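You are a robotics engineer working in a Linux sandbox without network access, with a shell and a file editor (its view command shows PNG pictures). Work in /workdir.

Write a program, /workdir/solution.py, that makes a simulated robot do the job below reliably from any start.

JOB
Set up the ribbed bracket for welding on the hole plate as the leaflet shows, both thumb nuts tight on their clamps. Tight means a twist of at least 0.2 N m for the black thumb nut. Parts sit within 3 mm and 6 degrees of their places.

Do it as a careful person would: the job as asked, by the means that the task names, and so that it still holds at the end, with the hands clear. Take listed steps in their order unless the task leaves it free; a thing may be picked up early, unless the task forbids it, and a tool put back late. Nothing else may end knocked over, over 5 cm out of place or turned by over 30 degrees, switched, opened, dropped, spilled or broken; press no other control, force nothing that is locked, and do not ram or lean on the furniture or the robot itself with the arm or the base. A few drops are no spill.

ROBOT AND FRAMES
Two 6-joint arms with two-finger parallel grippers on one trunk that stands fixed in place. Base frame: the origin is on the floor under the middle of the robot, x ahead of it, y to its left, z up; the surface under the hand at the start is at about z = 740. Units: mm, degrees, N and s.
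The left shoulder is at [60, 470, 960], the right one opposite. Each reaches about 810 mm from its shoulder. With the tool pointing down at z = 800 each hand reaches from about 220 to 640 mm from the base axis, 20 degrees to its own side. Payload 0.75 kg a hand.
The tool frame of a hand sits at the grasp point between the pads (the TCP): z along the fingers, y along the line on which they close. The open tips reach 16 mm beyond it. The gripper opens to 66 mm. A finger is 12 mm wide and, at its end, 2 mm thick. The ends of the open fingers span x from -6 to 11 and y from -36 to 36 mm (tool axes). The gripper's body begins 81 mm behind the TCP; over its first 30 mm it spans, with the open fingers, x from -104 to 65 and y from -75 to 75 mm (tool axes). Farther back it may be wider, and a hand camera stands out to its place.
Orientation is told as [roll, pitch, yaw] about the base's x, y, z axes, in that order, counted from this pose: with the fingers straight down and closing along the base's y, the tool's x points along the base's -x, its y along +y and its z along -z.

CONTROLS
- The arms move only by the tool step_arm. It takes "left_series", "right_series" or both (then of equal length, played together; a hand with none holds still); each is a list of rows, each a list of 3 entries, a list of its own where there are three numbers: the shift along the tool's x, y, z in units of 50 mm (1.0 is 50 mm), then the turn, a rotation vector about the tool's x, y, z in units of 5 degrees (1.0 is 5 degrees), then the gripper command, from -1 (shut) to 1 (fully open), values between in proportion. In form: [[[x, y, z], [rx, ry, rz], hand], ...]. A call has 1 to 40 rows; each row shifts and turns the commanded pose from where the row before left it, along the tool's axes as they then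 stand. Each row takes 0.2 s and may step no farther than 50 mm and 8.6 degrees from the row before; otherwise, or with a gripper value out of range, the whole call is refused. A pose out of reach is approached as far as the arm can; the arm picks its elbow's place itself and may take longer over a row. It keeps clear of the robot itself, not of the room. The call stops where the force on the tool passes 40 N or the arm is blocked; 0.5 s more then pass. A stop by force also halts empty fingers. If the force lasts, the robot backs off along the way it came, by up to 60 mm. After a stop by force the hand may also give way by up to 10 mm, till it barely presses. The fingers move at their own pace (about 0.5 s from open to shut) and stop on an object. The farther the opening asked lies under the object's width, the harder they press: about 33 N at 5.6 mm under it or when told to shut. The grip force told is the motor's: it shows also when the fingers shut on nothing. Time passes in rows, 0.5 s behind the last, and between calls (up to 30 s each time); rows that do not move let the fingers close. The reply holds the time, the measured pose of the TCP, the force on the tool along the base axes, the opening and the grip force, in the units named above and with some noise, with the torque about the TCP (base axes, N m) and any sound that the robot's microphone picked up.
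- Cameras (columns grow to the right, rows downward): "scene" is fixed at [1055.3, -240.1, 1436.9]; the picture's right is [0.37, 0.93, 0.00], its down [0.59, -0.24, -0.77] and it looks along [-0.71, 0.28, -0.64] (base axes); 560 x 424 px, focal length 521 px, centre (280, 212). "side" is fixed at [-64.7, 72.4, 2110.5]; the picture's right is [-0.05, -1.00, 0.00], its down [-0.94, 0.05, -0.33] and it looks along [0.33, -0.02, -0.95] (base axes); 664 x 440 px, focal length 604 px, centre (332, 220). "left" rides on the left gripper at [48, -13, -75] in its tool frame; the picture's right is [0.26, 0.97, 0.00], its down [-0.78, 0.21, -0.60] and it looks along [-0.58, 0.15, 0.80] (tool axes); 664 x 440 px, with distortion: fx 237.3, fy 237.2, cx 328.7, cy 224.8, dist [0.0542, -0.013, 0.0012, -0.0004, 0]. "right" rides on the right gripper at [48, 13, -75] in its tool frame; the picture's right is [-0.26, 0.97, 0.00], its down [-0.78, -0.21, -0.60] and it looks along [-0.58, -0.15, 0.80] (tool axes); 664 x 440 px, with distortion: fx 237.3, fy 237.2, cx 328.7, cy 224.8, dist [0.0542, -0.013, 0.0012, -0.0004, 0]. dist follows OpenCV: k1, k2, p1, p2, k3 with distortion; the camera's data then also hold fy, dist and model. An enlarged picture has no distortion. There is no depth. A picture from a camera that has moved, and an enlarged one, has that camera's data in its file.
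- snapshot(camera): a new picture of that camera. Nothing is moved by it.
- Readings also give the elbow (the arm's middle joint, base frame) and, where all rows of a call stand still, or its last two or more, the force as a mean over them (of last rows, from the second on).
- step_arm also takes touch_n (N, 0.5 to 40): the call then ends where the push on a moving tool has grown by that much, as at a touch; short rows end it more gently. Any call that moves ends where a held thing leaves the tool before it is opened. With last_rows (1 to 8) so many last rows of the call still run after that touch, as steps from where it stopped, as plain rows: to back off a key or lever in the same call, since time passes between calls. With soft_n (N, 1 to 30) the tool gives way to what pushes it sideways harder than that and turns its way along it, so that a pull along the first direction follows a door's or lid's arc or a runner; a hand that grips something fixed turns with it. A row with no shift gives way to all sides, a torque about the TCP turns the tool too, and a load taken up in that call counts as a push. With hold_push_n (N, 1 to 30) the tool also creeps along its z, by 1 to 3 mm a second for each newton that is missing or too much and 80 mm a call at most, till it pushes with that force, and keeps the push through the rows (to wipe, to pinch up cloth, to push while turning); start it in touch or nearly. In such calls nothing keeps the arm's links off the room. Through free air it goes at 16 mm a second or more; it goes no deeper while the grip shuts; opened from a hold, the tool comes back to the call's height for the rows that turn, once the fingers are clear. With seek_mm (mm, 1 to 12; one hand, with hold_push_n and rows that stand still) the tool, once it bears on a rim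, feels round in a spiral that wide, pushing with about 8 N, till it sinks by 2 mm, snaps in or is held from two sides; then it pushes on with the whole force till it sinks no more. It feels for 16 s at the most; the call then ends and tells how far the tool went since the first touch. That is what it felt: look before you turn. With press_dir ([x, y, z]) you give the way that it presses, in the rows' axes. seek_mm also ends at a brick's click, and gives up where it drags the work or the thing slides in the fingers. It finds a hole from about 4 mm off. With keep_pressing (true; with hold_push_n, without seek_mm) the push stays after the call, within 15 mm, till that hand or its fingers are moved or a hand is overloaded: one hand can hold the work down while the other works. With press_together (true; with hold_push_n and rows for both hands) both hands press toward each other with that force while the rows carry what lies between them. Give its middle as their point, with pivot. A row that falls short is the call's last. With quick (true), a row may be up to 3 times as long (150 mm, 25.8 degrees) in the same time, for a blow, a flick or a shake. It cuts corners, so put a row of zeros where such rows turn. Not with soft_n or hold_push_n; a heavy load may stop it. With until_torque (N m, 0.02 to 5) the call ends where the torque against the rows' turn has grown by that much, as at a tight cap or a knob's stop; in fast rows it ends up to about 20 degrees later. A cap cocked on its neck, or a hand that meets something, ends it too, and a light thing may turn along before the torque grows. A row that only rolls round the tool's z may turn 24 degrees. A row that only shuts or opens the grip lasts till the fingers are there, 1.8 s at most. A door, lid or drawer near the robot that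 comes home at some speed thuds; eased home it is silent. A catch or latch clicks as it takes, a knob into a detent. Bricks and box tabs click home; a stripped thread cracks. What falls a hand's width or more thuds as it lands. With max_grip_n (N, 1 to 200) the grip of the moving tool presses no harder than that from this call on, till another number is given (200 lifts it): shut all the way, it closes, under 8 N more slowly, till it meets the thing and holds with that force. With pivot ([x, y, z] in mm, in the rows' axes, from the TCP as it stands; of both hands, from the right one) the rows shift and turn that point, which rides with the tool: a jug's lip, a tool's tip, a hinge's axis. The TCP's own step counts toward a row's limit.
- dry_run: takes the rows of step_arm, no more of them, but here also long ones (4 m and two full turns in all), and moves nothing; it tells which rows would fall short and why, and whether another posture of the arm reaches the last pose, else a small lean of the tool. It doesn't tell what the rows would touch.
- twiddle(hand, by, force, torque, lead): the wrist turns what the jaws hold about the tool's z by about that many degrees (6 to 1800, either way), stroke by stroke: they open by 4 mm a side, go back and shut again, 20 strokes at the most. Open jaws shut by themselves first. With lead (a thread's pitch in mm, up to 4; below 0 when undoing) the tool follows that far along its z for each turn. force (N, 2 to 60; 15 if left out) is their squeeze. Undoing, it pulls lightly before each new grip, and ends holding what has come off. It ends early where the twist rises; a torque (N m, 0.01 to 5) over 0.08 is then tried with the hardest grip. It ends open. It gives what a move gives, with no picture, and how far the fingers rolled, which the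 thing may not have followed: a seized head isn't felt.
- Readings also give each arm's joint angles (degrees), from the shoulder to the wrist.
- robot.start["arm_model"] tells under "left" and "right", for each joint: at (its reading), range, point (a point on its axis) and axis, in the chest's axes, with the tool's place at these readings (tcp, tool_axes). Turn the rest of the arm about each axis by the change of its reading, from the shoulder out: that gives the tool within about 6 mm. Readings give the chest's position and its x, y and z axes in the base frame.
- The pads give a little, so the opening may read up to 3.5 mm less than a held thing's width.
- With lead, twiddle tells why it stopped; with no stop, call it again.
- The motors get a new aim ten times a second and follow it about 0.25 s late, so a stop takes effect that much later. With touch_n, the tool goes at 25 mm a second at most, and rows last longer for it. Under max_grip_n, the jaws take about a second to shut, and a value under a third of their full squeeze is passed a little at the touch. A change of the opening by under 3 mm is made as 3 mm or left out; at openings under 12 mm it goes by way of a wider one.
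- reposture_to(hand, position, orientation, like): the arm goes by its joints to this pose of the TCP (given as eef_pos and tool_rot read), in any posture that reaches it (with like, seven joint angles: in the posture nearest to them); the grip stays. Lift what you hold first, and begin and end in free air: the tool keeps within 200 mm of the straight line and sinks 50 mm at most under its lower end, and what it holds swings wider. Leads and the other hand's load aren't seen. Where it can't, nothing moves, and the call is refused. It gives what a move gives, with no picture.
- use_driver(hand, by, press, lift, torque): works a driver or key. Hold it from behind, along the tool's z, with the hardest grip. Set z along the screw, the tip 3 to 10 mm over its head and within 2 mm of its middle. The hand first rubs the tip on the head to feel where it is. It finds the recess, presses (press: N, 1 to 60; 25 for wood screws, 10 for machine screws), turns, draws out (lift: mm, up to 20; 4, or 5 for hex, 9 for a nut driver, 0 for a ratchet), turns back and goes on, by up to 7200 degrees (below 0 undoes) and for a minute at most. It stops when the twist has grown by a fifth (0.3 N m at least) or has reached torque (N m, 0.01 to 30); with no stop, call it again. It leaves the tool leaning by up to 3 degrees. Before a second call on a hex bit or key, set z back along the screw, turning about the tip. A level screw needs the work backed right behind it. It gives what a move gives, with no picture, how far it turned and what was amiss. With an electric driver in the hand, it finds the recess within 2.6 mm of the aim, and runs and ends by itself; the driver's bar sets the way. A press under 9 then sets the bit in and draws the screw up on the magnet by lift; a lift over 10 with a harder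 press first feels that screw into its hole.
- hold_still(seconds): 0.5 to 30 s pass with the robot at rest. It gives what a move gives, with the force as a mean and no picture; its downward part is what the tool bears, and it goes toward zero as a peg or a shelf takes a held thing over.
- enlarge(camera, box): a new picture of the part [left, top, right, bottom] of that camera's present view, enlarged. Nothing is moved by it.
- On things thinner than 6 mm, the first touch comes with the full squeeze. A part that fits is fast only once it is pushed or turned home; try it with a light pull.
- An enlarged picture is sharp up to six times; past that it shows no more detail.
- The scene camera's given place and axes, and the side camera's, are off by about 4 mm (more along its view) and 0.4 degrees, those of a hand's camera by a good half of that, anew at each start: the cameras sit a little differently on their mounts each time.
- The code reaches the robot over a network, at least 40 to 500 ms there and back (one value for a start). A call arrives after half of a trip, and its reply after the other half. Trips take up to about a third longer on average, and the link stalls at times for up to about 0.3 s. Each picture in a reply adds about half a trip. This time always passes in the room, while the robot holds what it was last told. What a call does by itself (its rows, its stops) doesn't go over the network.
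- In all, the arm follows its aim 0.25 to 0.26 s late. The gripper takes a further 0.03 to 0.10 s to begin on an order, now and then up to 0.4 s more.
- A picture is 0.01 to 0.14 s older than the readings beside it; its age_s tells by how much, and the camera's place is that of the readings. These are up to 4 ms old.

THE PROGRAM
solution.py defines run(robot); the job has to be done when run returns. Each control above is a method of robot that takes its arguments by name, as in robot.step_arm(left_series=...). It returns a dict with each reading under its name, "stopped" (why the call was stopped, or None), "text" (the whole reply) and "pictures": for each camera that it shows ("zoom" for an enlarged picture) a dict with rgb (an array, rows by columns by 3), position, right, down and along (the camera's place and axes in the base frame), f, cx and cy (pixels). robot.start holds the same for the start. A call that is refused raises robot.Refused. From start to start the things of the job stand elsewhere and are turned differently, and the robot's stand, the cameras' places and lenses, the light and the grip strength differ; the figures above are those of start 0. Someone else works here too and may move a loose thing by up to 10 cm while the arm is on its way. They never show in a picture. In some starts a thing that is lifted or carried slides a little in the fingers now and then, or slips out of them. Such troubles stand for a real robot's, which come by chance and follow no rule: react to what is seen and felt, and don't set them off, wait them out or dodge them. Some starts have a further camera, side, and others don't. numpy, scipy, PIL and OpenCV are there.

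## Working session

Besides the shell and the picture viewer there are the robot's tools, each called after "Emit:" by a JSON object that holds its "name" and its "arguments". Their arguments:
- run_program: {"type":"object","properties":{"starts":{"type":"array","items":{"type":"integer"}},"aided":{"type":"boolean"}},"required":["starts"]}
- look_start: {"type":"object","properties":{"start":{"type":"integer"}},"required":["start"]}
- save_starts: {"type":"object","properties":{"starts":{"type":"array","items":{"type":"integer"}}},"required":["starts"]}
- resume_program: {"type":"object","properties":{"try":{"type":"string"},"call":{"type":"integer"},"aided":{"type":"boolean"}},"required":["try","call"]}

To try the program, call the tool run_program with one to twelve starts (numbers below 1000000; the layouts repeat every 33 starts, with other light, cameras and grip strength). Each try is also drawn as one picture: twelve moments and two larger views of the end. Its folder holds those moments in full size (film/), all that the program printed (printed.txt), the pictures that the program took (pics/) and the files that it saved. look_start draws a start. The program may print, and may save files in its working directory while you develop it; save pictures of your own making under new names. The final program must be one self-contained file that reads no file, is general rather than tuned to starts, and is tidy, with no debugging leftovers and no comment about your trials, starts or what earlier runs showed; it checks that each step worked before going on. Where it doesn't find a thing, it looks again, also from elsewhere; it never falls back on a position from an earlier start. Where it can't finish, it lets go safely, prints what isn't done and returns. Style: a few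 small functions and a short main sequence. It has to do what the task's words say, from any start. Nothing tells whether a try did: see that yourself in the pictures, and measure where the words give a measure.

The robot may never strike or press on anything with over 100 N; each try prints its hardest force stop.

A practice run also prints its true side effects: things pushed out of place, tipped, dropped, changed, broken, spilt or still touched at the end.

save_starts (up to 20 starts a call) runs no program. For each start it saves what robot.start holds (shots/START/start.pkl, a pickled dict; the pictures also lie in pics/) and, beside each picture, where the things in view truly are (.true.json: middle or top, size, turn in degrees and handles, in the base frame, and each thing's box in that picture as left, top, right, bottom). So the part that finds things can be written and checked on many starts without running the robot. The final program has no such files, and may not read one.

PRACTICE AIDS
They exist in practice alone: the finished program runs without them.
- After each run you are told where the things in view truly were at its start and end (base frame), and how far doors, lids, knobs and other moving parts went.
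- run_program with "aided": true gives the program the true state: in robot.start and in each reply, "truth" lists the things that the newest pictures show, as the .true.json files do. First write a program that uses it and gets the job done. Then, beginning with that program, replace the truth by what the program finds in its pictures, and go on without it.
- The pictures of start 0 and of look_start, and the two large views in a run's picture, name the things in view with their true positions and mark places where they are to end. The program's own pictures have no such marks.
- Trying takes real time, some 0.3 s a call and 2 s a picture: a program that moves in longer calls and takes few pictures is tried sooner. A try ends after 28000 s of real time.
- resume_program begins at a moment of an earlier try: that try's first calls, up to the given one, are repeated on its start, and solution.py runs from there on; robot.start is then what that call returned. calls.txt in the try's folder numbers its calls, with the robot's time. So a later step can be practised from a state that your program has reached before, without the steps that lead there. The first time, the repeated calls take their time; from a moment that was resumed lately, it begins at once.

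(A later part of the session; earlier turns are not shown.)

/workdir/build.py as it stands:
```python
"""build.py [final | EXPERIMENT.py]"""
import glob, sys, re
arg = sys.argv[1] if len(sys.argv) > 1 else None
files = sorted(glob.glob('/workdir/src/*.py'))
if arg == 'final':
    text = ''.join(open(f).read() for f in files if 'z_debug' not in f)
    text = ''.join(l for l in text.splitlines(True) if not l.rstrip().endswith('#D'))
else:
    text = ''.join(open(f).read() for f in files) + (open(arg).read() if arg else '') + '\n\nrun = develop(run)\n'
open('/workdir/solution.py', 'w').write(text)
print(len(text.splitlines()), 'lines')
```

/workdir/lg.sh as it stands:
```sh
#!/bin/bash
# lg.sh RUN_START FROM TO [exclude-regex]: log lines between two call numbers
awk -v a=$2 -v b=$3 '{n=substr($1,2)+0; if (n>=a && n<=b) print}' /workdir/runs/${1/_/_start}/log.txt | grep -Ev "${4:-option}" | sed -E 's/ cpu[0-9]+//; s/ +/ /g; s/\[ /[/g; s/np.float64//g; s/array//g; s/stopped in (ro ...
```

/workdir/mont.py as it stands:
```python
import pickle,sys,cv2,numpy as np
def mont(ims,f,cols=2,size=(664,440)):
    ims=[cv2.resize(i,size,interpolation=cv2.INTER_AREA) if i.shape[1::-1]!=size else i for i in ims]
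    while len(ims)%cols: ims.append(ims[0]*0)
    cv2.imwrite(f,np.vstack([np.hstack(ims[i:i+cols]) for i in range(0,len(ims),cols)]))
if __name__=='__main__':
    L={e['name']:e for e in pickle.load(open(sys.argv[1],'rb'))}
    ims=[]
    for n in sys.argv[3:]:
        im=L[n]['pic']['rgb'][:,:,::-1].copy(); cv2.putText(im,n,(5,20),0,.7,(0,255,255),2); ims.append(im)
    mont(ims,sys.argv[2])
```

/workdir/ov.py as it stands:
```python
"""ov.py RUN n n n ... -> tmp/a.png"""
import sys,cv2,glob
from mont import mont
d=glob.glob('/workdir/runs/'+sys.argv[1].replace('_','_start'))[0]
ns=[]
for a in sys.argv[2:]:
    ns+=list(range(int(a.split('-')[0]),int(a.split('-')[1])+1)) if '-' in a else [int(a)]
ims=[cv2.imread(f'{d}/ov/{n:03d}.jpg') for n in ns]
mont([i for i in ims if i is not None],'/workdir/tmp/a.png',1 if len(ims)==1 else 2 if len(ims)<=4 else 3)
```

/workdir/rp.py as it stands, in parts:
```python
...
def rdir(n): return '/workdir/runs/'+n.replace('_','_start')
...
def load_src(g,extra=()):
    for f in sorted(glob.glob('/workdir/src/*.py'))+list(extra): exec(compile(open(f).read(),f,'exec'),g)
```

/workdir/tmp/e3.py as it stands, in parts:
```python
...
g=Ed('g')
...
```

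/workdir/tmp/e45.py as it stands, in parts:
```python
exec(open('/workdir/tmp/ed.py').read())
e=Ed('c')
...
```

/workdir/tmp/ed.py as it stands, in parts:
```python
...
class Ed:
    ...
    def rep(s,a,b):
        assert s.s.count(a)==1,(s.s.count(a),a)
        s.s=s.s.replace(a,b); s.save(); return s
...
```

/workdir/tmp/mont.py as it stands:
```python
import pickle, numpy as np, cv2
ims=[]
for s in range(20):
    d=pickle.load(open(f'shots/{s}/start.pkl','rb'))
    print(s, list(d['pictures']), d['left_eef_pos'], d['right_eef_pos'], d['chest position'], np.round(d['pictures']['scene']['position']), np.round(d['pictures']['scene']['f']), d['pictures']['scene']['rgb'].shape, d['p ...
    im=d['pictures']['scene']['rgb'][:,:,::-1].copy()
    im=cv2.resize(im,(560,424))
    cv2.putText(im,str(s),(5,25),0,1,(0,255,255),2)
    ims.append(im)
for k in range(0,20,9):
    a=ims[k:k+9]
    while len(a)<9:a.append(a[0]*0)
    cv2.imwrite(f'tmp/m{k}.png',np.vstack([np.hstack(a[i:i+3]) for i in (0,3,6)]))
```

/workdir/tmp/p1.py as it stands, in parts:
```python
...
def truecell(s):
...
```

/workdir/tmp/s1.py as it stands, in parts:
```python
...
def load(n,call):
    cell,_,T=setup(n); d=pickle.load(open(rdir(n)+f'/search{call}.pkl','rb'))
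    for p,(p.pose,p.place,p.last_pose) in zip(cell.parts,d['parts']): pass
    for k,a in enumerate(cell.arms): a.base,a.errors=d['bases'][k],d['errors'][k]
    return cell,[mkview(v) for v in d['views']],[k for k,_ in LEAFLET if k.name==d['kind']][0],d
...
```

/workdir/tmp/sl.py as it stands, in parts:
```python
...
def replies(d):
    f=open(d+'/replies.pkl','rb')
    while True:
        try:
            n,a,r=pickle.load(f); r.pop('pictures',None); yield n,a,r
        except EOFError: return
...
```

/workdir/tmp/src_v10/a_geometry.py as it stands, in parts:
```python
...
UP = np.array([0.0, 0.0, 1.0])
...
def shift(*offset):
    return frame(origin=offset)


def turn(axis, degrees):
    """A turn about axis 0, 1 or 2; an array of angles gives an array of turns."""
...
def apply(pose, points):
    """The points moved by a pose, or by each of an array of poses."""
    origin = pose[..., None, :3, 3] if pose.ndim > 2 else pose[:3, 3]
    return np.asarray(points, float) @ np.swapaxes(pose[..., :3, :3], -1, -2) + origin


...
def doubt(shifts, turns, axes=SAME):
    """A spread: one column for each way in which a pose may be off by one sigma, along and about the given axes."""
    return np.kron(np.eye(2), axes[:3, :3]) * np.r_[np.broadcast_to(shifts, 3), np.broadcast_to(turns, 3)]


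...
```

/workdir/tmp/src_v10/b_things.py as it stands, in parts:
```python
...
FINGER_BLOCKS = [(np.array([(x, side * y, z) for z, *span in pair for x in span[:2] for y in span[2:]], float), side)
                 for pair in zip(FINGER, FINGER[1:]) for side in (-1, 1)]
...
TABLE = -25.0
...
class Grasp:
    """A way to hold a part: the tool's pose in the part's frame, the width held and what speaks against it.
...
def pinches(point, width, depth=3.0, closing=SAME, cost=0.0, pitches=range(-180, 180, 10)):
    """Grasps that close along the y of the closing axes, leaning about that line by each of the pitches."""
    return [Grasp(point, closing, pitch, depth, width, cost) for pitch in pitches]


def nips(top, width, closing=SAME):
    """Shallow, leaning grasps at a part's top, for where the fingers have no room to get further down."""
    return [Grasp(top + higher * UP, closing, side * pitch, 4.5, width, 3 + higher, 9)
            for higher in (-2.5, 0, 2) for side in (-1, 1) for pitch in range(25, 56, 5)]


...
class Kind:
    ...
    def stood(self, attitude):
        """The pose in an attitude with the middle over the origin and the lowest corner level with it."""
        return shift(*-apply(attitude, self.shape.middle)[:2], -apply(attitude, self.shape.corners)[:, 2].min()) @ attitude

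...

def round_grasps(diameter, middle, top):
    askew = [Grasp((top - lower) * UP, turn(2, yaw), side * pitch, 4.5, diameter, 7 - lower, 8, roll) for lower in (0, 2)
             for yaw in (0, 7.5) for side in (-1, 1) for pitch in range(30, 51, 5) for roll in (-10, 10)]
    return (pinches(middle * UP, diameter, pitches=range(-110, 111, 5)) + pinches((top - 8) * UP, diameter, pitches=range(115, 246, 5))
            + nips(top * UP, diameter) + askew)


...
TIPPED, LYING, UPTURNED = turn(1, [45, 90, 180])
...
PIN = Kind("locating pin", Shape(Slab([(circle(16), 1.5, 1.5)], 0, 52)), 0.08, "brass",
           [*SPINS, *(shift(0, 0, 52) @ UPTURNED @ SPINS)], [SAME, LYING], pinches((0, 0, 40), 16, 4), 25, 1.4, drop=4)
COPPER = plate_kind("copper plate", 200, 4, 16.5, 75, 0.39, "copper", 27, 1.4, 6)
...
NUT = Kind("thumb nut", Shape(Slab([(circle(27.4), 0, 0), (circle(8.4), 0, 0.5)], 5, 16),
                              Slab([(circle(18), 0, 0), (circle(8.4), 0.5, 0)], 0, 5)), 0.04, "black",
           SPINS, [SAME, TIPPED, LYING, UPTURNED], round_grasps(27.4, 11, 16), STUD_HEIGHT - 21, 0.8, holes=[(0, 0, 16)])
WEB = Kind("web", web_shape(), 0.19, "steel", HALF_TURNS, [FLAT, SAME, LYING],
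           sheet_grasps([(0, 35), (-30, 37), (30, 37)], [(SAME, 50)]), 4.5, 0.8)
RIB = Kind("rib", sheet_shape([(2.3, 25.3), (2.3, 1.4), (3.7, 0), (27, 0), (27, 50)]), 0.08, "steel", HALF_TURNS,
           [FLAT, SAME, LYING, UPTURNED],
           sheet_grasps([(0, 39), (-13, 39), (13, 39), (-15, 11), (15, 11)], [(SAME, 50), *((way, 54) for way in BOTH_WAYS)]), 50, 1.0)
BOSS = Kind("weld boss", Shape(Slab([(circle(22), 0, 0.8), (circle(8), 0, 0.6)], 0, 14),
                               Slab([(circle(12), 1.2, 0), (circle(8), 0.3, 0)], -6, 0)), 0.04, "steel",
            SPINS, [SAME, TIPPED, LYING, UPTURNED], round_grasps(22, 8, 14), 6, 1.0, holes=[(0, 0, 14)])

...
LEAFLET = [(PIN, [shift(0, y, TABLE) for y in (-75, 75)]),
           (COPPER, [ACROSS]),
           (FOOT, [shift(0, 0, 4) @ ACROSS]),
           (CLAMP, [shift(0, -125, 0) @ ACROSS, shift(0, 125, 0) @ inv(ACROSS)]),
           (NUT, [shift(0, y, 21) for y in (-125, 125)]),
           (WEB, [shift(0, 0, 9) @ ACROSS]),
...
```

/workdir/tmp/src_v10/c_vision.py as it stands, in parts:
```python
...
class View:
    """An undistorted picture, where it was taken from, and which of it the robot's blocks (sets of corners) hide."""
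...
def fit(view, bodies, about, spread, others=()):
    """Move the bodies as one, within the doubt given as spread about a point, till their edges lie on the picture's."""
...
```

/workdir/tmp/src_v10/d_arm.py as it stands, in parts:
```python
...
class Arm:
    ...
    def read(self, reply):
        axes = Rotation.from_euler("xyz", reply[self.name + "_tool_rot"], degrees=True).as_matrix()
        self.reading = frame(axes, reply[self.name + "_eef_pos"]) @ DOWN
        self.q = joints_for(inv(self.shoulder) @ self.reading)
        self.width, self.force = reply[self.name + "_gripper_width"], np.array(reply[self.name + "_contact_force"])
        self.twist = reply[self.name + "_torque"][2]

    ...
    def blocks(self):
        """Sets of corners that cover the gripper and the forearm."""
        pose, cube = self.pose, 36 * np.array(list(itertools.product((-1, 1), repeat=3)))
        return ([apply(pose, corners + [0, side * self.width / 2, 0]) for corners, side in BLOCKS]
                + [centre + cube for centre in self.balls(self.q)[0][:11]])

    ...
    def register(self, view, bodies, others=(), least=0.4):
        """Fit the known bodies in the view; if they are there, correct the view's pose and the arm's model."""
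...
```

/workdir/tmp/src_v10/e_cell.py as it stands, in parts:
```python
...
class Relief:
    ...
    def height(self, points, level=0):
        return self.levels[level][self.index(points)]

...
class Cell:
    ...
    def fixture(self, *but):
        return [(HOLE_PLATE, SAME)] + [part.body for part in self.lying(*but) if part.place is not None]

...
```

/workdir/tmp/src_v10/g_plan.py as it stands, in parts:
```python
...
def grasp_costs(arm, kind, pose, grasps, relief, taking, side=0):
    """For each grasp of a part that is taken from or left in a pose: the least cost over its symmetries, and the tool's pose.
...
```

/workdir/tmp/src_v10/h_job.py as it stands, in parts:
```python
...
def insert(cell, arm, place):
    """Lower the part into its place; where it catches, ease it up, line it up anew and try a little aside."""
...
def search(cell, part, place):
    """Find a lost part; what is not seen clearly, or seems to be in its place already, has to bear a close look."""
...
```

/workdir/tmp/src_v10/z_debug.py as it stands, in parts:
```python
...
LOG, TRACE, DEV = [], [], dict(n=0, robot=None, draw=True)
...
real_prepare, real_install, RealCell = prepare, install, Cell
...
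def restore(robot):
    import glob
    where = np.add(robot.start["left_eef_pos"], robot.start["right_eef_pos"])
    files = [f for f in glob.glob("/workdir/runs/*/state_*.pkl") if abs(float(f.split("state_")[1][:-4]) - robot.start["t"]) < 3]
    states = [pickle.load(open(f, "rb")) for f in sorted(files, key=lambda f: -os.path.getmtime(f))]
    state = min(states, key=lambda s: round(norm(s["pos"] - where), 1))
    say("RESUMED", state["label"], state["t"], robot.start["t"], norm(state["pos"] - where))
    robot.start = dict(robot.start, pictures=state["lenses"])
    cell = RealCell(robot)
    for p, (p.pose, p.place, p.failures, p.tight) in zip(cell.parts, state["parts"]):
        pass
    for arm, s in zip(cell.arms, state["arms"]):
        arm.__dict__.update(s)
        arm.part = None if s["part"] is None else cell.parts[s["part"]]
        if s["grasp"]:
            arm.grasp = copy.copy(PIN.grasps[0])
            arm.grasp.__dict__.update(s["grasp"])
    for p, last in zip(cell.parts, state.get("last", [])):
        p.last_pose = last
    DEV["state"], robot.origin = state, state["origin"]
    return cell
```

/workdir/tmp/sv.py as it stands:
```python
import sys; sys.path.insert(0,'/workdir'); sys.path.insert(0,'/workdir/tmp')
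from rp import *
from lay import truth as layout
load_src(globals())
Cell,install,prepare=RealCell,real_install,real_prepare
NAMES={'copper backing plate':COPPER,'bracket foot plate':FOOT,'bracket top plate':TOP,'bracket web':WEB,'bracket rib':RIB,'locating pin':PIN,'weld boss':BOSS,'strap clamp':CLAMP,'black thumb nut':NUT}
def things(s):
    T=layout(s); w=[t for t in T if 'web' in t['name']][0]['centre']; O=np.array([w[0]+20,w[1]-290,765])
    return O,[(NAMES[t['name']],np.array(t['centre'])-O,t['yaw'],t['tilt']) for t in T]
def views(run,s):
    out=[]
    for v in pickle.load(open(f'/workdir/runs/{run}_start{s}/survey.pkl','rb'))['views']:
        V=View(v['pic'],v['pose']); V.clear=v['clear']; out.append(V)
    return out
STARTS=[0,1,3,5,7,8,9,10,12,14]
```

```bash
cd /workdir; cat > tmp/t2.py <<'E'
import re,glob,numpy as np,pickle
for d in sorted(glob.glob('runs/03[123]_*')+glob.glob('runs/029_*')):
    L=open(d+'/log.txt').read().splitlines()
    ribs=[];cur=None
    for l in L:
        if 'CHECKPOINT' in l:
            cur=None
            if 'CHECKPOINT rib' in l: cur=dict(s=[],leg=[],arm=[]); ribs.append(cur)
        if cur is None: continue
        m=re.search(r'sink rib (\S+) (\S+) (\S+) (\S+) \[(.*)\]',l)
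        if m: cur['s'].append([float(x) for x in m.groups()[:4]]+[float(x) for x in m.group(5).split()])
        m=re.search(r'leg rib (\S+) fit',l)
        if m: cur['leg'].append(float(m.group(1)))
        m=re.search(r"plan rib \S+ \('(\w)",l)
        if m: cur['arm'].append(m.group(1))
    out=[]
    for r in ribs:
        s=np.array(r['s'])
        if not len(s): continue
        z=s[(s[:,2]>18)&(s[:,2]<33)]
        stuck=((z[:,2]>z[:,1]+1.5)&(z[:,2]<26)).sum()
        out.append(f"{''.join(r['arm'])[-2:]:>2} c{r['leg'][-1]:3.1f} n{len(s):2d} x{abs(z[:,4]).max() if len(z) else 0:.1f} st{stuck}")
    print(d[5:].ljust(12),' | '.join(out))
E
python3 tmp/t2.py
```

```text
029_start20  
029_start21  
029_start22  
029_start23  
029_start24  
029_start25  
029_start26  
029_start27  
029_start28  
031_start20  lr c1.0 n 8 x0.1 st0 |  l c3.3 n 8 x0.2 st0 | ll c2.6 n 9 x0.2 st0 |  l c1.5 n 8 x1.8 st0
031_start33  
031_start40  ll c0.2 n29 x1.9 st25 | ll c3.3 n29 x4.9 st25
031_start42  ll c1.0 n 8 x2.2 st2 |  l c0.5 n 8 x0.5 st1 |  l c0.6 n10 x0.7 st0 | ll c1.0 n 6 x0.9 st0
031_start45  
031_start50  ll c2.0 n 7 x0.6 st0
031_start51  lr c2.0 n 8 x0.8 st0 | ll c0.3 n 7 x1.2 st0 |  l c0.5 n 7 x0.6 st0 | ll c1.3 n 7 x0.1 st0
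031_start52  rr c2.1 n 7 x0.2 st0 | ll c5.7 n 9 x0.6 st0
031_start56  
031_start61  ll c2.8 n 6 x0.3 st0 |  l c1.3 n 9 x0.7 st1 | ll c2.0 n 8 x0.3 st0 | ll c2.4 n 8 x1.4 st0
032_start29   l c2.7 n 6 x0.5 st0 |  l c1.1 n 8 x0.7 st0 |  l c0.8 n 7 x0.4 st0 |  l c1.2 n 8 x0.3 st0
032_start30   l c0.4 n 7 x0.5 st0 |  l c0.4 n 7 x0.3 st0 |  l c0.2 n 9 x0.5 st0 |  l c0.2 n 8 x0.8 st0
032_start31  
032_start32  lr c0.2 n17 x1.0 st0 | lr c0.8 n 8 x0.6 st0 | lr c0.8 n 7 x0.8 st0 | lr c0.3 n 7 x0.5 st0
032_start34  
032_start35  lr c0.8 n10 x2.3 st0 | lr c1.2 n 7 x0.6 st0 |  l c3.0 n10 x0.3 st1 |  l c2.5 n 6 x0.3 st0
032_start44  
032_start47   l c3.5 n 7 x1.0 st0 |  l c2.6 n 8 x0.8 st1 | ll c2.6 n 8 x1.0 st0 |  l c1.3 n 9 x0.8 st0
032_start53  lr c0.3 n10 x0.5 st2 |  l c3.3 n 8 x0.8 st0 |  l c1.9 n 8 x0.6 st0 |  l c2.9 n 8 x2.0 st0
032_start55   l c0.7 n 7 x0.8 st0 |  l c0.4 n 7 x0.5 st0 |  l c0.5 n 9 x1.6 st1 |  l c0.2 n 7 x0.6 st0
032_start58  lr c0.3 n 8 x0.3 st0 | lr c0.3 n 9 x0.5 st1 |  l c6.4 n 7 x1.2 st1 |  l c2.8 n 9 x2.5 st1
032_start61   l c2.2 n 6 x0.6 st0 |  l c1.4 n 9 x0.8 st2 |  l c0.8 n13 x0.7 st3 |  l c0.7 n 8 x0.7 st0
033_start31   l c0.3 n11 x0.4 st1 |  l c0.2 n 7 x0.8 st0 | ll c0.6 n 8 x0.3 st0 |  l c0.2 n 8 x0.0 st0
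033_start66   l c0.6 n 8 x0.9 st0 |  l c0.2 n15 x2.3 st0 |  l c0.2 n 8 x0.3 st0 |  l c0.2 n 9 x0.9 st1
033_start69   l c2.6 n 6 x0.2 st0 |  l c2.0 n 9 x1.4 st1 |  l c1.4 n 7 x2.4 st0 |  l c0.6 n 8 x0.5 st0
033_start70  rr c2.0 n 8 x0.2 st0 | lr c0.5 n 8 x0.2 st0 | rr c1.3 n 7 x0.1 st0 |  l c3.8 n 8 x1.3 st0
033_start71   l c0.5 n 8 x1.2 st0 |  l c0.5 n 7 x0.6 st0 |  l c0.2 n 8 x0.7 st0 |  l c0.2 n10 x1.6 st0
033_start72   l c0.4 n 8 x0.7 st1 |  l c0.2 n 8 x0.8 st0 |  l c1.3 n 9 x0.4 st0 |  l c0.6 n 7 x0.5 st0
033_start73   l c0.8 n 7 x0.3 st0 |  l c1.0 n 8 x0.2 st0 |  l c0.2 n 7 x0.5 st0 |  l c0.2 n 7 x0.7 st0
033_start74   l c2.4 n 9 x1.5 st0 |  l c1.8 n 8 x0.8 st1 |  l c1.4 n10 x1.2 st2 |  l c0.8 n 7 x1.1 st0
033_start75   l c0.3 n 8 x0.0 st0 |  l c0.5 n 8 x0.3 st0 |  l c0.2 n 7 x0.2 st0 |  l c0.5 n 8 x0.7 st0
033_start76  lr c3.1 n25 x3.1 st3 |  l c1.3 n 6 x0.1 st0 | rl c0.7 n54 x0.9 st0 |  l c0.3 n15 x0.8 st0
033_start78   l c2.4 n 7 x0.3 st0 | ll c1.4 n 8 x0.4 st0 |  l c1.2 n10 x1.4 st1 |  l c0.4 n 7 x0.6 st0
033_start79   l c1.6 n 7 x0.6 st0 |  l c1.3 n 7 x0.2 st0 |  l c0.7 n 7 x1.7 st0 |  l c0.4 n 7 x0.4 st0
```

```bash
cd /workdir; cat > tmp/t3.py <<'E'
import re,glob,numpy as np,pickle,sys
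for d in sorted(glob.glob(sys.argv[1])):
    L=open(d+'/log.txt').read()
    cps=[(m.group(1),int(m.group(2))) for m in re.finditer(r'CHECKPOINT (.*) call (\d+)',L)]
    ribs=[c for k,c in cps if k=='rib']; rest=[c for k,c in cps if k in('top plate','weld boss')]
    if not ribs: continue
    marks=ribs+rest+[10**6]
    f=open(d+'/replies.pkl','rb'); n=-1; mx=[0]*(len(marks)-1); up=[0]*(len(marks)-1)
    while True:
        try: name,args,r=pickle.load(f)
        except EOFError: break
        n+=1
        for t in r.get('truth') or []:
            if 'web' in t['name'] and n>marks[0]:
                k=np.searchsorted(marks,n)-1
                mx[k]=max(mx[k],t.get('tilt') or 0); up[k]=max(up[k],t['centre'][2]-799)
    print(d[5:].ljust(12),mx,[int(u) for u in up])
E
python3 tmp/t3.py 'runs/03[123]_*'
```

```text
031_start20  [3, 1, 1, 1, 0, 0, 0] [0, 0, 0, 0, 0, 0, 0]
031_start40  [15, 17, 17, 0, 1, 0, 0] [0, 0, 0, 0, 0, 0, 0]
031_start42  [10, 1, 1, 1, 0, 1, 1] [0, 0, 0, 0, 0, 0, 0]
031_start50  [0, 0, 1, 0, 1, 1, 1] [0, 0, 0, 0, 0, 0, 0]
031_start51  [2, 1, 1, 1, 1, 1, 0] [0, 0, 0, 0, 0, 0, 0]
031_start52  [1, 1, 0, 0, 1, 0, 0] [0, 0, 0, 0, 0, 0, 0]
031_start61  [0, 1, 1, 0, 1, 1, 1] [0, 0, 0, 0, 0, 0, 0]
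032_start29  [2, 1, 0, 0, 1, 0, 1] [0, 0, 0, 0, 0, 0, 0]
032_start30  [0, 0, 1, 0, 1, 0, 0] [0, 0, 0, 0, 0, 0, 0]
032_start32  [2, 0, 1, 0, 0, 1, 0] [0, 0, 0, 0, 0, 0, 0]
032_start35  [0, 1, 1, 0, 1, 1, 1] [0, 0, 0, 0, 0, 0, 0]
032_start47  [2, 1, 1, 1, 1, 0, 1] [0, 0, 0, 0, 0, 0, 0]
032_start53  [4, 1, 0, 1, 1, 2, 1] [0, 0, 0, 0, 0, 0, 0]
032_start55  [2, 1, 1, 0, 1, 1, 1] [0, 0, 0, 0, 0, 0, 0]
032_start58  [0, 1, 1, 1, 1, 1, 0] [0, 0, 0, 0, 0, 0, 0]
032_start61  [1, 2, 1, 0, 1, 2, 1] [0, 0, 0, 0, 0, 0, 0]
033_start31  [1, 1, 1, 0, 1, 0, 1] [0, 0, 0, 0, 0, 0, 0]
033_start66  [1, 1, 1, 1, 0, 0, 1] [0, 0, 0, 0, 0, 0, 0]
033_start69  [3, 1, 1, 1, 1, 1, 1] [0, 0, 0, 0, 0, 0, 0]
033_start70  [3, 0, 1, 1, 1, 1, 1] [0, 0, 0, 0, 0, 0, 0]
033_start71  [2, 0, 0, 1, 1, 0, 1] [0, 0, 0, 0, 0, 0, 0]
033_start72  [1, 1, 1, 0, 1, 1, 1] [0, 0, 0, 0, 0, 0, 0]
033_start73  [1, 0, 1, 1, 1, 0, 1] [0, 0, 0, 0, 0, 0, 0]
033_start74  [4, 1, 1, 1, 1, 0, 0] [0, 0, 0, 0, 0, 0, 0]
033_start75  [2, 1, 1, 1, 1, 1, 1] [0, 0, 0, 0, 0, 0, 0]
033_start76  [90, 90, 90, 90, 90] [0, 0, 0, 0, 0]
033_start78  [0, 0, 1, 0, 1, 1, 2] [0, 0, 0, 0, 0, 0, 0]
033_start79  [1, 0, 1, 0, 0, 1, 1] [0, 0, 0, 0, 0, 0, 0]
```

```bash
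cd /workdir; W=220 ./lg.sh 033_74 828 1025 'option|settle|register|sink'
```

```text
[830 t1763] confirm top plate #318 score 0.77 n512 [-0.15 0.35 0.21 -0.1 0.09 -0.07]
[830 t1763] confirmed top plate [0.46 0.38] <[0, 0, 62] y-90.0 t0>
[830 t1763] CHECKPOINT weld boss call 830
[830 t1763] plan weld boss 2.42 ('left', 'fit', ([0., 0., 8.]), 22, 30, 30)
[835 t1775] close weld boss #319 score 0.77 n205 [-0.72 0.75 1.06 -0.24 -0.11 -0. ]
[835 t1775] telltale weld boss 0.43 0.14
[839 t1783] gripped left 20.50 22 [0.73 -0.28 -0.2 -0.03 -0. -0.23]
[840 t1786] STOPPED step_arm stopped in row 6 (left hand): the held thing left the tool; the commanded pose is now the measured one
[840 t1786] MISHAP the weld boss slipped out of the fingers <[25, 165, -14] y90.0 t90> <[61, 193, -10] y170.0 t0>
[852 t1810] close weld boss #320 score 0.74 n201 [-1.22 0.37 1.23 -0.64 3.69 -2.69]
[852 t1810] telltale weld boss 0.71 0.41
[852 t1810] plan weld boss inf None
[852 t1810] MISHAP no hand can take the weld boss <[25, 165, -14] y90.0 t90> <[61, 193, -10] y170.0 t0>
[863 t1838] close weld boss #321 score 0.19 n197 [-0.55 -0.57 -6.16 4.44 -1.56 3.77]
[863 t1838] close weld boss #322 score 0.21 n196 [-1.78 -6.92 1.74 1.83 -0.73 -6.27]
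[866 t1846] close weld boss #323 score 0.21 n197 [1.01 2.34 -3.59 3.03 2.51 -2.58]
[866 t1846] close weld boss #324 score 0.23 n198 [1.32 2.43 -4.43 2.75 0.82 -8.8 ]
[869 t1854] close weld boss #325 score 0.22 n218 [2.3 -0.93 -4.12 0.23 0.07 -0. ]
[869 t1854] close weld boss #326 score 0.23 n217 [1.94 -1.08 -3.15 0.15 0.03 -0. ]
[921 t1996] close weld boss #327 score 0.35 n196 [-0.95 0.82 -2.33 1.32 2.53 -3.98]
[921 t1996] close weld boss #328 score 0.31 n196 [-0.81 0.68 -2.64 -1.63 3.3 -3.91]
[924 t2006] close weld boss #329 score 0.73 n207 [-0.66 -2.81 -10.41 0.48 0.26 0. ]
[924 t2006] telltale weld boss 0.40 0.24
[924 t2006] plan weld boss 2.73 ('left', 'fit', ([0., 0., 8.]), 22, 30, 30)
[926 t2012] close weld boss #330 score 0.74 n195 [0.25 1.67 -0.25 0.17 -0.01 -0. ]
[926 t2012] telltale weld boss 0.41 0.17
[931 t2022] gripped left 20.70 22 [0.44 0.16 0.94 -0.06 -0.22 -0.02]
[933 t2024] held weld boss #331 score 0.77 n140 [-0.08 0.13 0.02 -0.03 -0.14 -0.02]
[933 t2024] held weld boss #332 score 0.77 n140 [-0.08 0.13 0.02 -0.03 -0.14 -0.03]
[933 t2024] leg weld boss 1.49 fit
[935 t2030] held weld boss #334 score 0.74 n142 [-0.15 0.12 0.04 0.13 -0.14 -0.02]
[935 t2030] held weld boss #335 score 0.74 n142 [-0.16 0.13 0.05 0.15 -0.16 -0.03]
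[940 t2037] held weld boss #337 score 0.74 n142 [-0.19 0.14 0.05 0.13 -0.13 -0.02]
[940 t2037] held weld boss #338 score 0.74 n142 [-0.21 0.14 0.06 0.15 -0.14 -0.03]
[944 t2043] held weld boss #340 score 0.75 n130 [-0.12 0.09 -0.05 0.16 -0.27 -0.01]
[944 t2043] held weld boss #341 score 0.76 n130 [-0.13 0.08 -0.05 0.2 -0.3 -0.02]
[944 t2043] inserted weld boss 1.07 0.54 0.00
[949 t2050] confirm weld boss #343 score 0.73 n206 [-0.32 0.43 0.55 0.03 -0.09 -0. ]
[949 t2050] confirmed weld boss [0.54 0.57] <[25, 165, -14] y90.0 t90> <[0, -59, 69] y-160.0 t0>
[949 t2050] CHECKPOINT weld boss call 949
[949 t2050] plan weld boss 0.76 ('left', 'fit', ([0., 0., 8.]), 22, 15, 15)
[954 t2059] close weld boss #344 score 0.10 n210 [0.1 -4.24 1.91 0.11 -0.06 -0. ]
[954 t2059] close weld boss #345 score 0.16 n213 [21.5 13.41 -2.66 0.1 -0.06 0. ]
[954 t2059] MISHAP the weld boss is not where it was seen <[25, 165, -14] y90.0 t90> <[0, -59, 69] y-160.0 t0>
[965 t2091] close weld boss #346 score 0.34 n172 [2.26 -2.53 -2.68 1.44 -0.65 -0.39]
[965 t2091] close weld boss #347 score 0.31 n87 [-1.71 -16.58 -1.45 -0. 0.06 0.33]
[968 t2099] close weld boss #348 score 0.21 n233 [0.67 -1.58 -2.73 -0. 0.2 0. ]
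[968 t2099] close weld boss #349 score 0.20 n233 [0.97 -1.54 -2.77 0.04 0.02 -0. ]
[1013 t2201] MISHAP a weld boss is not to be found <[25, 165, -14] y90.0 t90> <[0, -59, 69] y-160.0 t0>
[1022 t2252] plan weld boss inf None
[1022 t2252] MISHAP no hand can take the weld boss <[25, 165, -14] y90.0 t90> <[0, -59, 69] y-160.0 t0>
```

View /workdir/runs/033_start74/film.png

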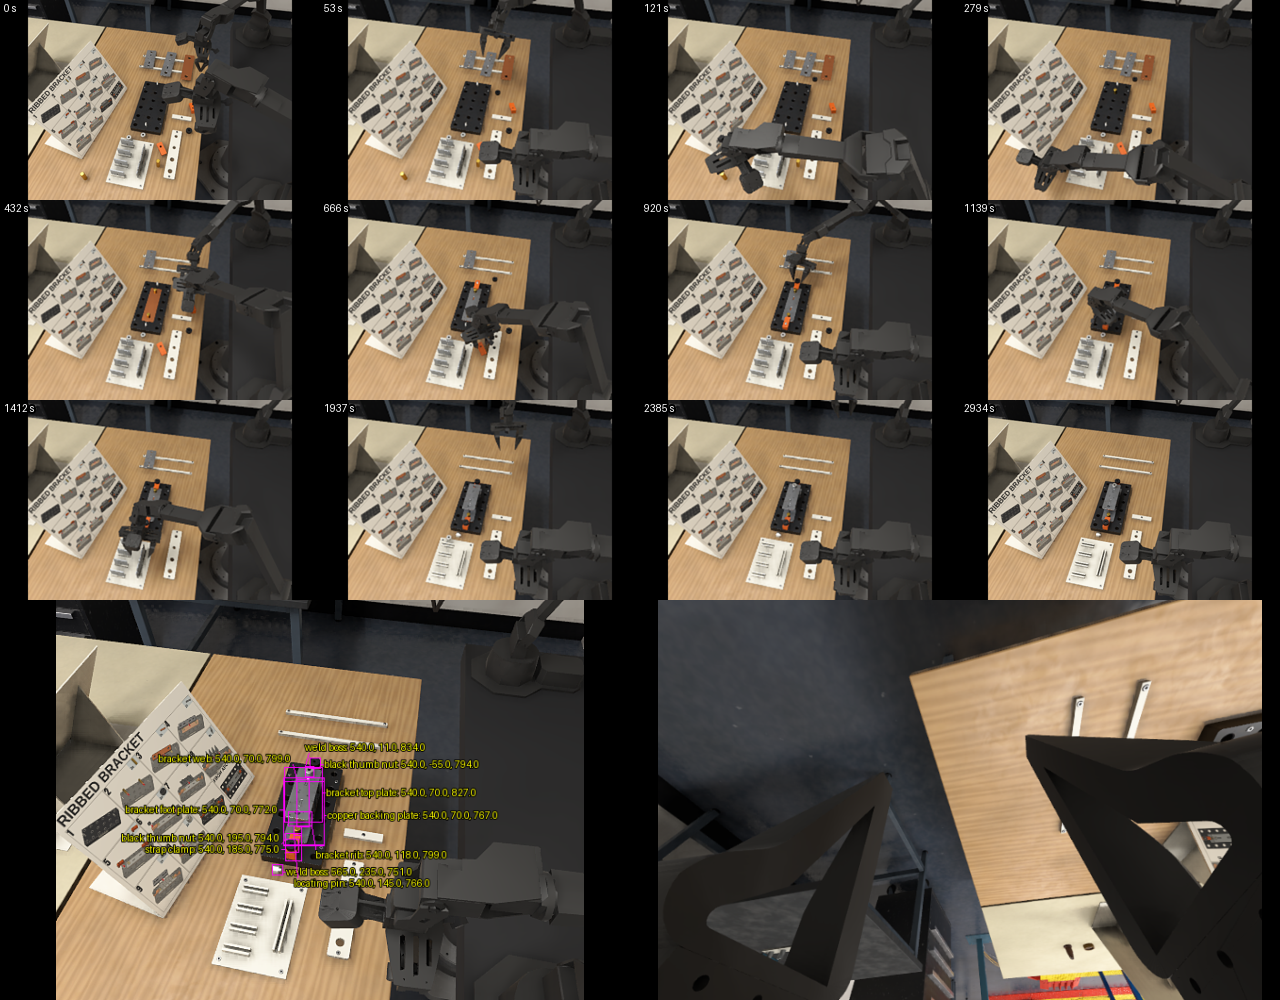

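```bash
cd /workdir; cat tmp/p1.py | head -40; cat tmp/g5.py; python3 ov.py 033_74 319-320
```

```text
exec(open('/workdir/tmp/sv.py').read())
import time
def note(*a): pass
def truecell(s):
    O,T=things(s)
    class R: start=pickle.load(open(f'/workdir/shots/{s}/start.pkl','rb'))
    cell=Cell(R)
    for a in cell.arms: a.base=shift(*-O)
    free=list(cell.parts)
    for k,c,yaw,tilt in T:
        p=[p for p in free if p.kind is k][0]; free.remove(p)
        R_=turn(2,yaw)@turn(1,tilt)
        if k.shape.radius>70 and tilt>1 and R_[1,0]*(c[1]+310)<0: R_=turn(2,yaw)@turn(1,-tilt)
        mid=(k.shape.corners.min(0)+k.shape.corners.max(0))/2
        p.pose=shift(*c)@R_@shift(*-mid)
    return cell
if __name__=='__main__':
  for s in map(int,sys.argv[1:]):
    cell=truecell(s); out=[]
    for kind,places in LEAFLET:
        for place in places:
            part=min((p for p in cell.parts if p.kind is kind and p.place is None),key=lambda p:p.middle[1])
            t=time.process_time(); leg,tool=plan_pick(cell,part,place,cell.arms); t=time.process_time()-t
            out.append(f"{kind.name.split()[-1 if 'plate' not in kind.name else 0]} {leg.cost:.1f}"+(f" {leg.arm.name[0]} {angle(tool[:3,2],-UP):.0f}>{angle(leg.end[:3,2],-UP):.0f}"+('' if leg.then=='fit' else ' '+leg.then.upper()) if np.isfinite(leg.cost) else '')+(f' {t:.0f}s' if t>2 else ''))
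            part.pose=part.place=place
    print(s,things(s)[0][:2],' | '.join(out))
exec(open('/workdir/tmp/p1.py').read().split("if __name__")[0])
cell=truecell(1); part=[p for p in cell.parts if p.kind is NUT and p.middle[0]>0][0]
part.pose=shift(151.3,100.7,TABLE); print(things(1)[0])
for arm in cell.arms:
    print(arm.name)
    for pitch in (40,50,55,60,65,70,75):
        P=np.array([turn(2, yaw) @ turn(1, s*pitch) @ DOWN @ shift(*[5 * s, 0, 0] - TIP) for yaw in range(0, 360, 5) for s in (-1,1)])
        T=shift(151.3,100.7,TABLE+16)@P; q=arm.solve(T); qh=arm.solve(shift(0,0,45)@T)
        k=np.argmax(q[:,2]-1000*((q<JOINT_LOW)|(q>JOINT_HIGH))[:,[0,3,5]].any(1))
        room=(cell.relief(part).room(apply(T[k],gripper_skin(0)))-SKIN_ROOM).min()
        print(pitch,k%2,q[k].round(),qh[k].round(),strain(q[k]),room.round(1),into_leaflet(*arm.balls(q[k])))
import pickle
st=pickle.load(open('/workdir/shots/1/start.pkl','rb'))
for j in st['arm_model']['right']['joints'] if 'joints' in st['arm_model']['right'] else st['arm_model']['right'].items(): print(j)
```

View /workdir/tmp/a.png

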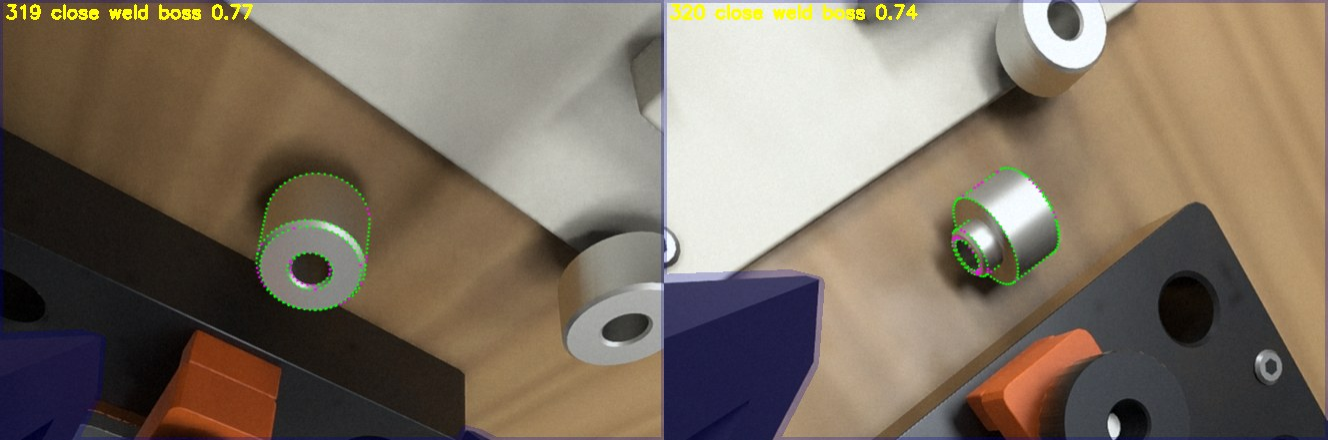

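```bash
cd /workdir; cat rp.py; cat tmp/ed.py; cat > tmp/e1.py <<'E'
exec(open('/workdir/tmp/ed.py').read())
b=Ed('b')
b.rep('''def round_grasps(diameter, middle, top):
''','''def end_grasps(bottom, top):
    """Grasps by the two ends, for a round part that has rolled up against something."""
    return [Grasp((bottom + top) / 2 * UP, turn(0, side), 0, depth, top - bottom, 7 - depth / 2, 10) for side in (90, -90) for depth in (2, 5)]


def round_grasps(diameter, bottom, middle, top):
''')
b.rep("+ nips(top * UP, diameter) + askew)","+ nips(top * UP, diameter) + askew + end_grasps(bottom, top))")
b.rep("pinches((0, 0, 40), 16, 4), 25,","pinches((0, 0, 40), 16, 4) + end_grasps(0, 52), 25,")
b.rep("round_grasps(27.4, 11, 16)","round_grasps(27.4, 0, 11, 16)")
b.rep("round_grasps(22, 8, 14)","round_grasps(22, -6, 8, 14)")
E
python3 tmp/e1.py; python3 build.py; cat > tmp/g6.py <<'E'
exec(open('/workdir/tmp/p1.py').read().split("if __name__")[0])
rng=np.random.default_rng(0)
for s in map(int,sys.argv[1:]):
  for kind in (BOSS,NUT,PIN):
    cell=truecell(s)
    for k,places in itertools.takewhile(lambda st: st[0] is not kind, LEAFLET):
        for p,place in zip([p for p in cell.parts if p.kind is k],places): p.pose=p.place=place
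    part=[p for p in cell.parts if p.kind is kind][0]
    relief=cell.relief(part); res=[]
    ends=np.array([g.width!=kind.grasps[0].width for g in kind.grasps])
    while len(res)<60:
        x,y=rng.uniform(-130,130),rng.uniform(-200,200)
        pose=shift(x,y,TABLE)@turn(2,rng.uniform(0,360) if len(res)%2 else 90*rng.integers(4))@kind.stood(LYING)
        pts=apply(pose,kind.shape.solid)
        if (relief.height(pts)>TABLE).any() or (relief.height(pts,4)<=TABLE).all(): continue
        c=np.min([grasp_costs(arm,kind,pose,kind.grasps,relief,True)[0]+kind.costs for arm in cell.arms],0)
        res.append((c[~ends].min(),c.min()))
    res=np.array(res); print(s,things(s)[0][:2],kind.name,ends.sum(),'takeable before',np.isfinite(res[:,0]).mean().round(2),'after',np.isfinite(res[:,1]).mean().round(2))
E
export OMP_NUM_THREADS=1; time python3 tmp/g6.py 0 8 3
```

```text
"""Helpers to read a try's records."""
import pickle,glob,cv2,numpy as np,sys
np.set_printoptions(precision=2,suppress=True,linewidth=220)
def rdir(n): return '/workdir/runs/'+n.replace('_','_start')
def replies(n,pics=False):
    out=[]
    with open(rdir(n)+'/replies.pkl','rb') as f:
        while True:
            try: name,args,r=pickle.load(f)
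            except Exception: break
            if pics:
                for p in r['pictures'].values(): p['rgb']=cv2.imdecode(p['rgb'],1)
            out.append((name,args,r))
    return out
def load_src(g,extra=()):
    for f in sorted(glob.glob('/workdir/src/*.py'))+list(extra): exec(compile(open(f).read(),f,'exec'),g)
"""Small helper for editing the sources."""
class Ed:
    def __init__(s,name):
        import glob
        s.p=glob.glob(f'/workdir/src/{name}*')[0]; s.s=open(s.p).read()
    def rep(s,a,b):
        assert s.s.count(a)==1,(s.s.count(a),a)
        s.s=s.s.replace(a,b); s.save(); return s
    def cut(s,a,b,new):
        assert s.s.count(a)==1,(s.s.count(a),a)
        i=s.s.index(a); j=s.s.index(b,i+1) if b else len(s.s)
        s.s=s.s[:i]+new+s.s[j:]; s.save(); return s
    def save(s): open(s.p,'w').write(s.s)
2352 lines
0 [440.  70.] weld boss 4 takeable before 0.62 after 0.83
0 [440.  70.] thumb nut 4 takeable before 0.58 after 0.88
0 [440.  70.] locating pin 4 takeable before 0.6 after 0.88
8 [540.  70.] weld boss 4 takeable before 0.55 after 0.7
8 [540.  70.] thumb nut 4 takeable before 0.58 after 0.67
8 [540.  70.] locating pin 4 takeable before 0.47 after 0.7
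3 [490.  20.] weld boss 4 takeable before 0.67 after 0.82
3 [490.  20.] thumb nut 4 takeable before 0.58 after 0.82
3 [490.  20.] locating pin 4 takeable before 0.52 after 0.8
real	0m17.592s
user	0m17.399s
sys	0m0.116s
```

```bash
cd /workdir; cat > tmp/w1.py <<'E'
import sys; sys.path.insert(0,'/workdir')
from rp import *
load_src(globals()); DEV['draw']=False
def note(*a): pass
import re
for n in sys.argv[1:]:
    d=rdir(n); L=open(d+'/log.txt').read()
    cps=[(int(m.group(1)),float(m.group(2))) for m in re.finditer(r'\[(\d+) t(\d+) \S+ CHECKPOINT rib',L)]
    if len(cps)<2: continue
    R=replies(n)
    st=min((pickle.load(open(f,'rb')) for f in glob.glob(d+'/state_*.pkl')),key=lambda s:abs(s['t']-cps[0][1])+100*(s['label']!='rib'))
    class Rb: start=dict(R[0][2],pictures=st['lenses'])
    cell=RealCell(Rb)
    for p,(p.pose,p.place,p.failures,p.tight) in zip(cell.parts,st['parts']): pass
    for arm,s in zip(cell.arms,st['arms']): arm.__dict__.update(s); arm.part=None
    web=[p for p in cell.parts if p.kind is WEB][0]; out=[]
    for i in range(cps[0][0],cps[1][0]):
        name,args,r=R[i]
        if 'left_eef_pos' in r:
            for arm in cell.arms: arm.read(r)
        if name!='enlarge': continue
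        arm=cell.arms[args['camera']=='right']
        tr=r['truth']; O=st['origin']
        ribs=[t for t in tr if 'rib' in t['name'] and abs(t['centre'][1]-O[1])<60 and abs(t['centre'][0]-O[0])<12]
        w=[t for t in tr if 'web' in t['name']]
        if not ribs or not w or arm.width>8: continue
        pic=dict(r['pictures']['zoom']); pic['rgb']=cv2.imdecode(pic['rgb'],1)
        view=View(pic,arm.pose@arm.mount,arm.blocks()[:len(FINGER_BLOCKS)]+arm.other.blocks())
        held=(RIB.shape,shift(*(np.array(ribs[0]['centre'])-O-[0,0,25])))
        ok=arm.register(view,cell.fixture(),[held])
        f=fit(view,[web.body],web.pose[:3,3],doubt(0.4,(0.3,12,0.3)),[*cell.fixture(web),held])
        out.append(f"t{w[0]['tilt']}:{(f.spread@f.step)[4]:.1f} s{f.score:.2f} n{f.count}"+('' if ok else '!'))
    print(n,' | '.join(out),flush=True)
E
export OMP_NUM_THREADS=1; (python3 tmp/w1.py 033_76 031_40 031_42 033_74 033_70 033_69 033_31 033_66 033_71 033_72 033_73 > tmp/o1.txt 2>&1 &) ; python3 tmp/w1.py 033_75 033_78 033_79 032_29 032_30 032_32 032_35 032_47 032_53 032_55 032_58 032_61 2>&1 | cut -c1-250; sleep 5; cut -c1-600 tmp/o1.txt
```

```text
033_75 t0:0.0 s0.67 n679 | t0:-0.1 s0.70 n711
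033_78 t0:-0.1 s0.71 n668 | t0:-0.1 s0.72 n653
033_79 t0:0.1 s0.73 n1004 | t0:0.0 s0.74 n984
032_29 t0:-4.0 s0.60 n554 | t0:0.1 s0.69 n645
032_30 t0:-0.2 s0.69 n690 | t0:-0.1 s0.70 n668
032_32 t0:-0.1 s0.67 n699 | t0:-0.2 s0.67 n709 | t0:-0.1 s0.66 n803 | t1:0.4 s0.67 n772 | t1:0.4 s0.66 n784 | t0:-0.0 s0.66 n796 | t1:0.1 s0.65 n793 | t1:0.2 s0.66 n787 | t0:-0.2 s0.64 n799
032_35 t0:-0.0 s0.71 n702 | t0:-0.0 s0.72 n719
032_47 t0:-0.0 s0.70 n589 | t0:-0.1 s0.71 n606
032_53 t0:0.1 s0.68 n681 | t0:0.1 s0.66 n693
032_55 t0:-0.1 s0.76 n684 | t0:-0.2 s0.73 n708
032_58 t0:-0.2 s0.76 n709 | t0:-0.1 s0.77 n714
032_61 t0:-0.0 s0.73 n648 | t0:-0.0 s0.74 n715
033_76 t0:-0.1 s0.61 n643 | t0:-0.0 s0.59 n663 | t11:11.1 s0.66 n826 | t15:14.7 s0.58 n885 | t15:15.0 s0.58 n884 | t19:18.9 s0.52 n910 | t18:18.1 s0.54 n905 | t18:18.0 s0.56 n899 | t90:-5.3 s0.26 n507! | t90:1.2 s0.27 n530 | t90:6.2 s0.27 n519 | t90:6.0 s0.30 n523 | t90:6.5 s0.29 n520 | t90:5.0 s0.25 n525
031_40 
031_42 
033_74 t0:-0.1 s0.74 n1012 | t0:0.1 s0.75 n920
033_70 
033_69 t0:-0.3 s0.61 n651 | t0:-0.3 s0.62 n694
033_31 t0:-0.2 s0.66 n695 | t0:-0.2 s0.67 n675
033_66 t0:-0.2 s0.67 n698 | t0:-0.2 s0.67 n688
033_71 t0:-0.3 s0.74 n716 | t0:-0.3 s0.73 n690
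033_72 t0:-0.1 s0.74 n685 | t0:-0.1 s0.76 n682
033_73 t0:0.6 s0.65 n719 | t0:0.3 s0.64 n721
```

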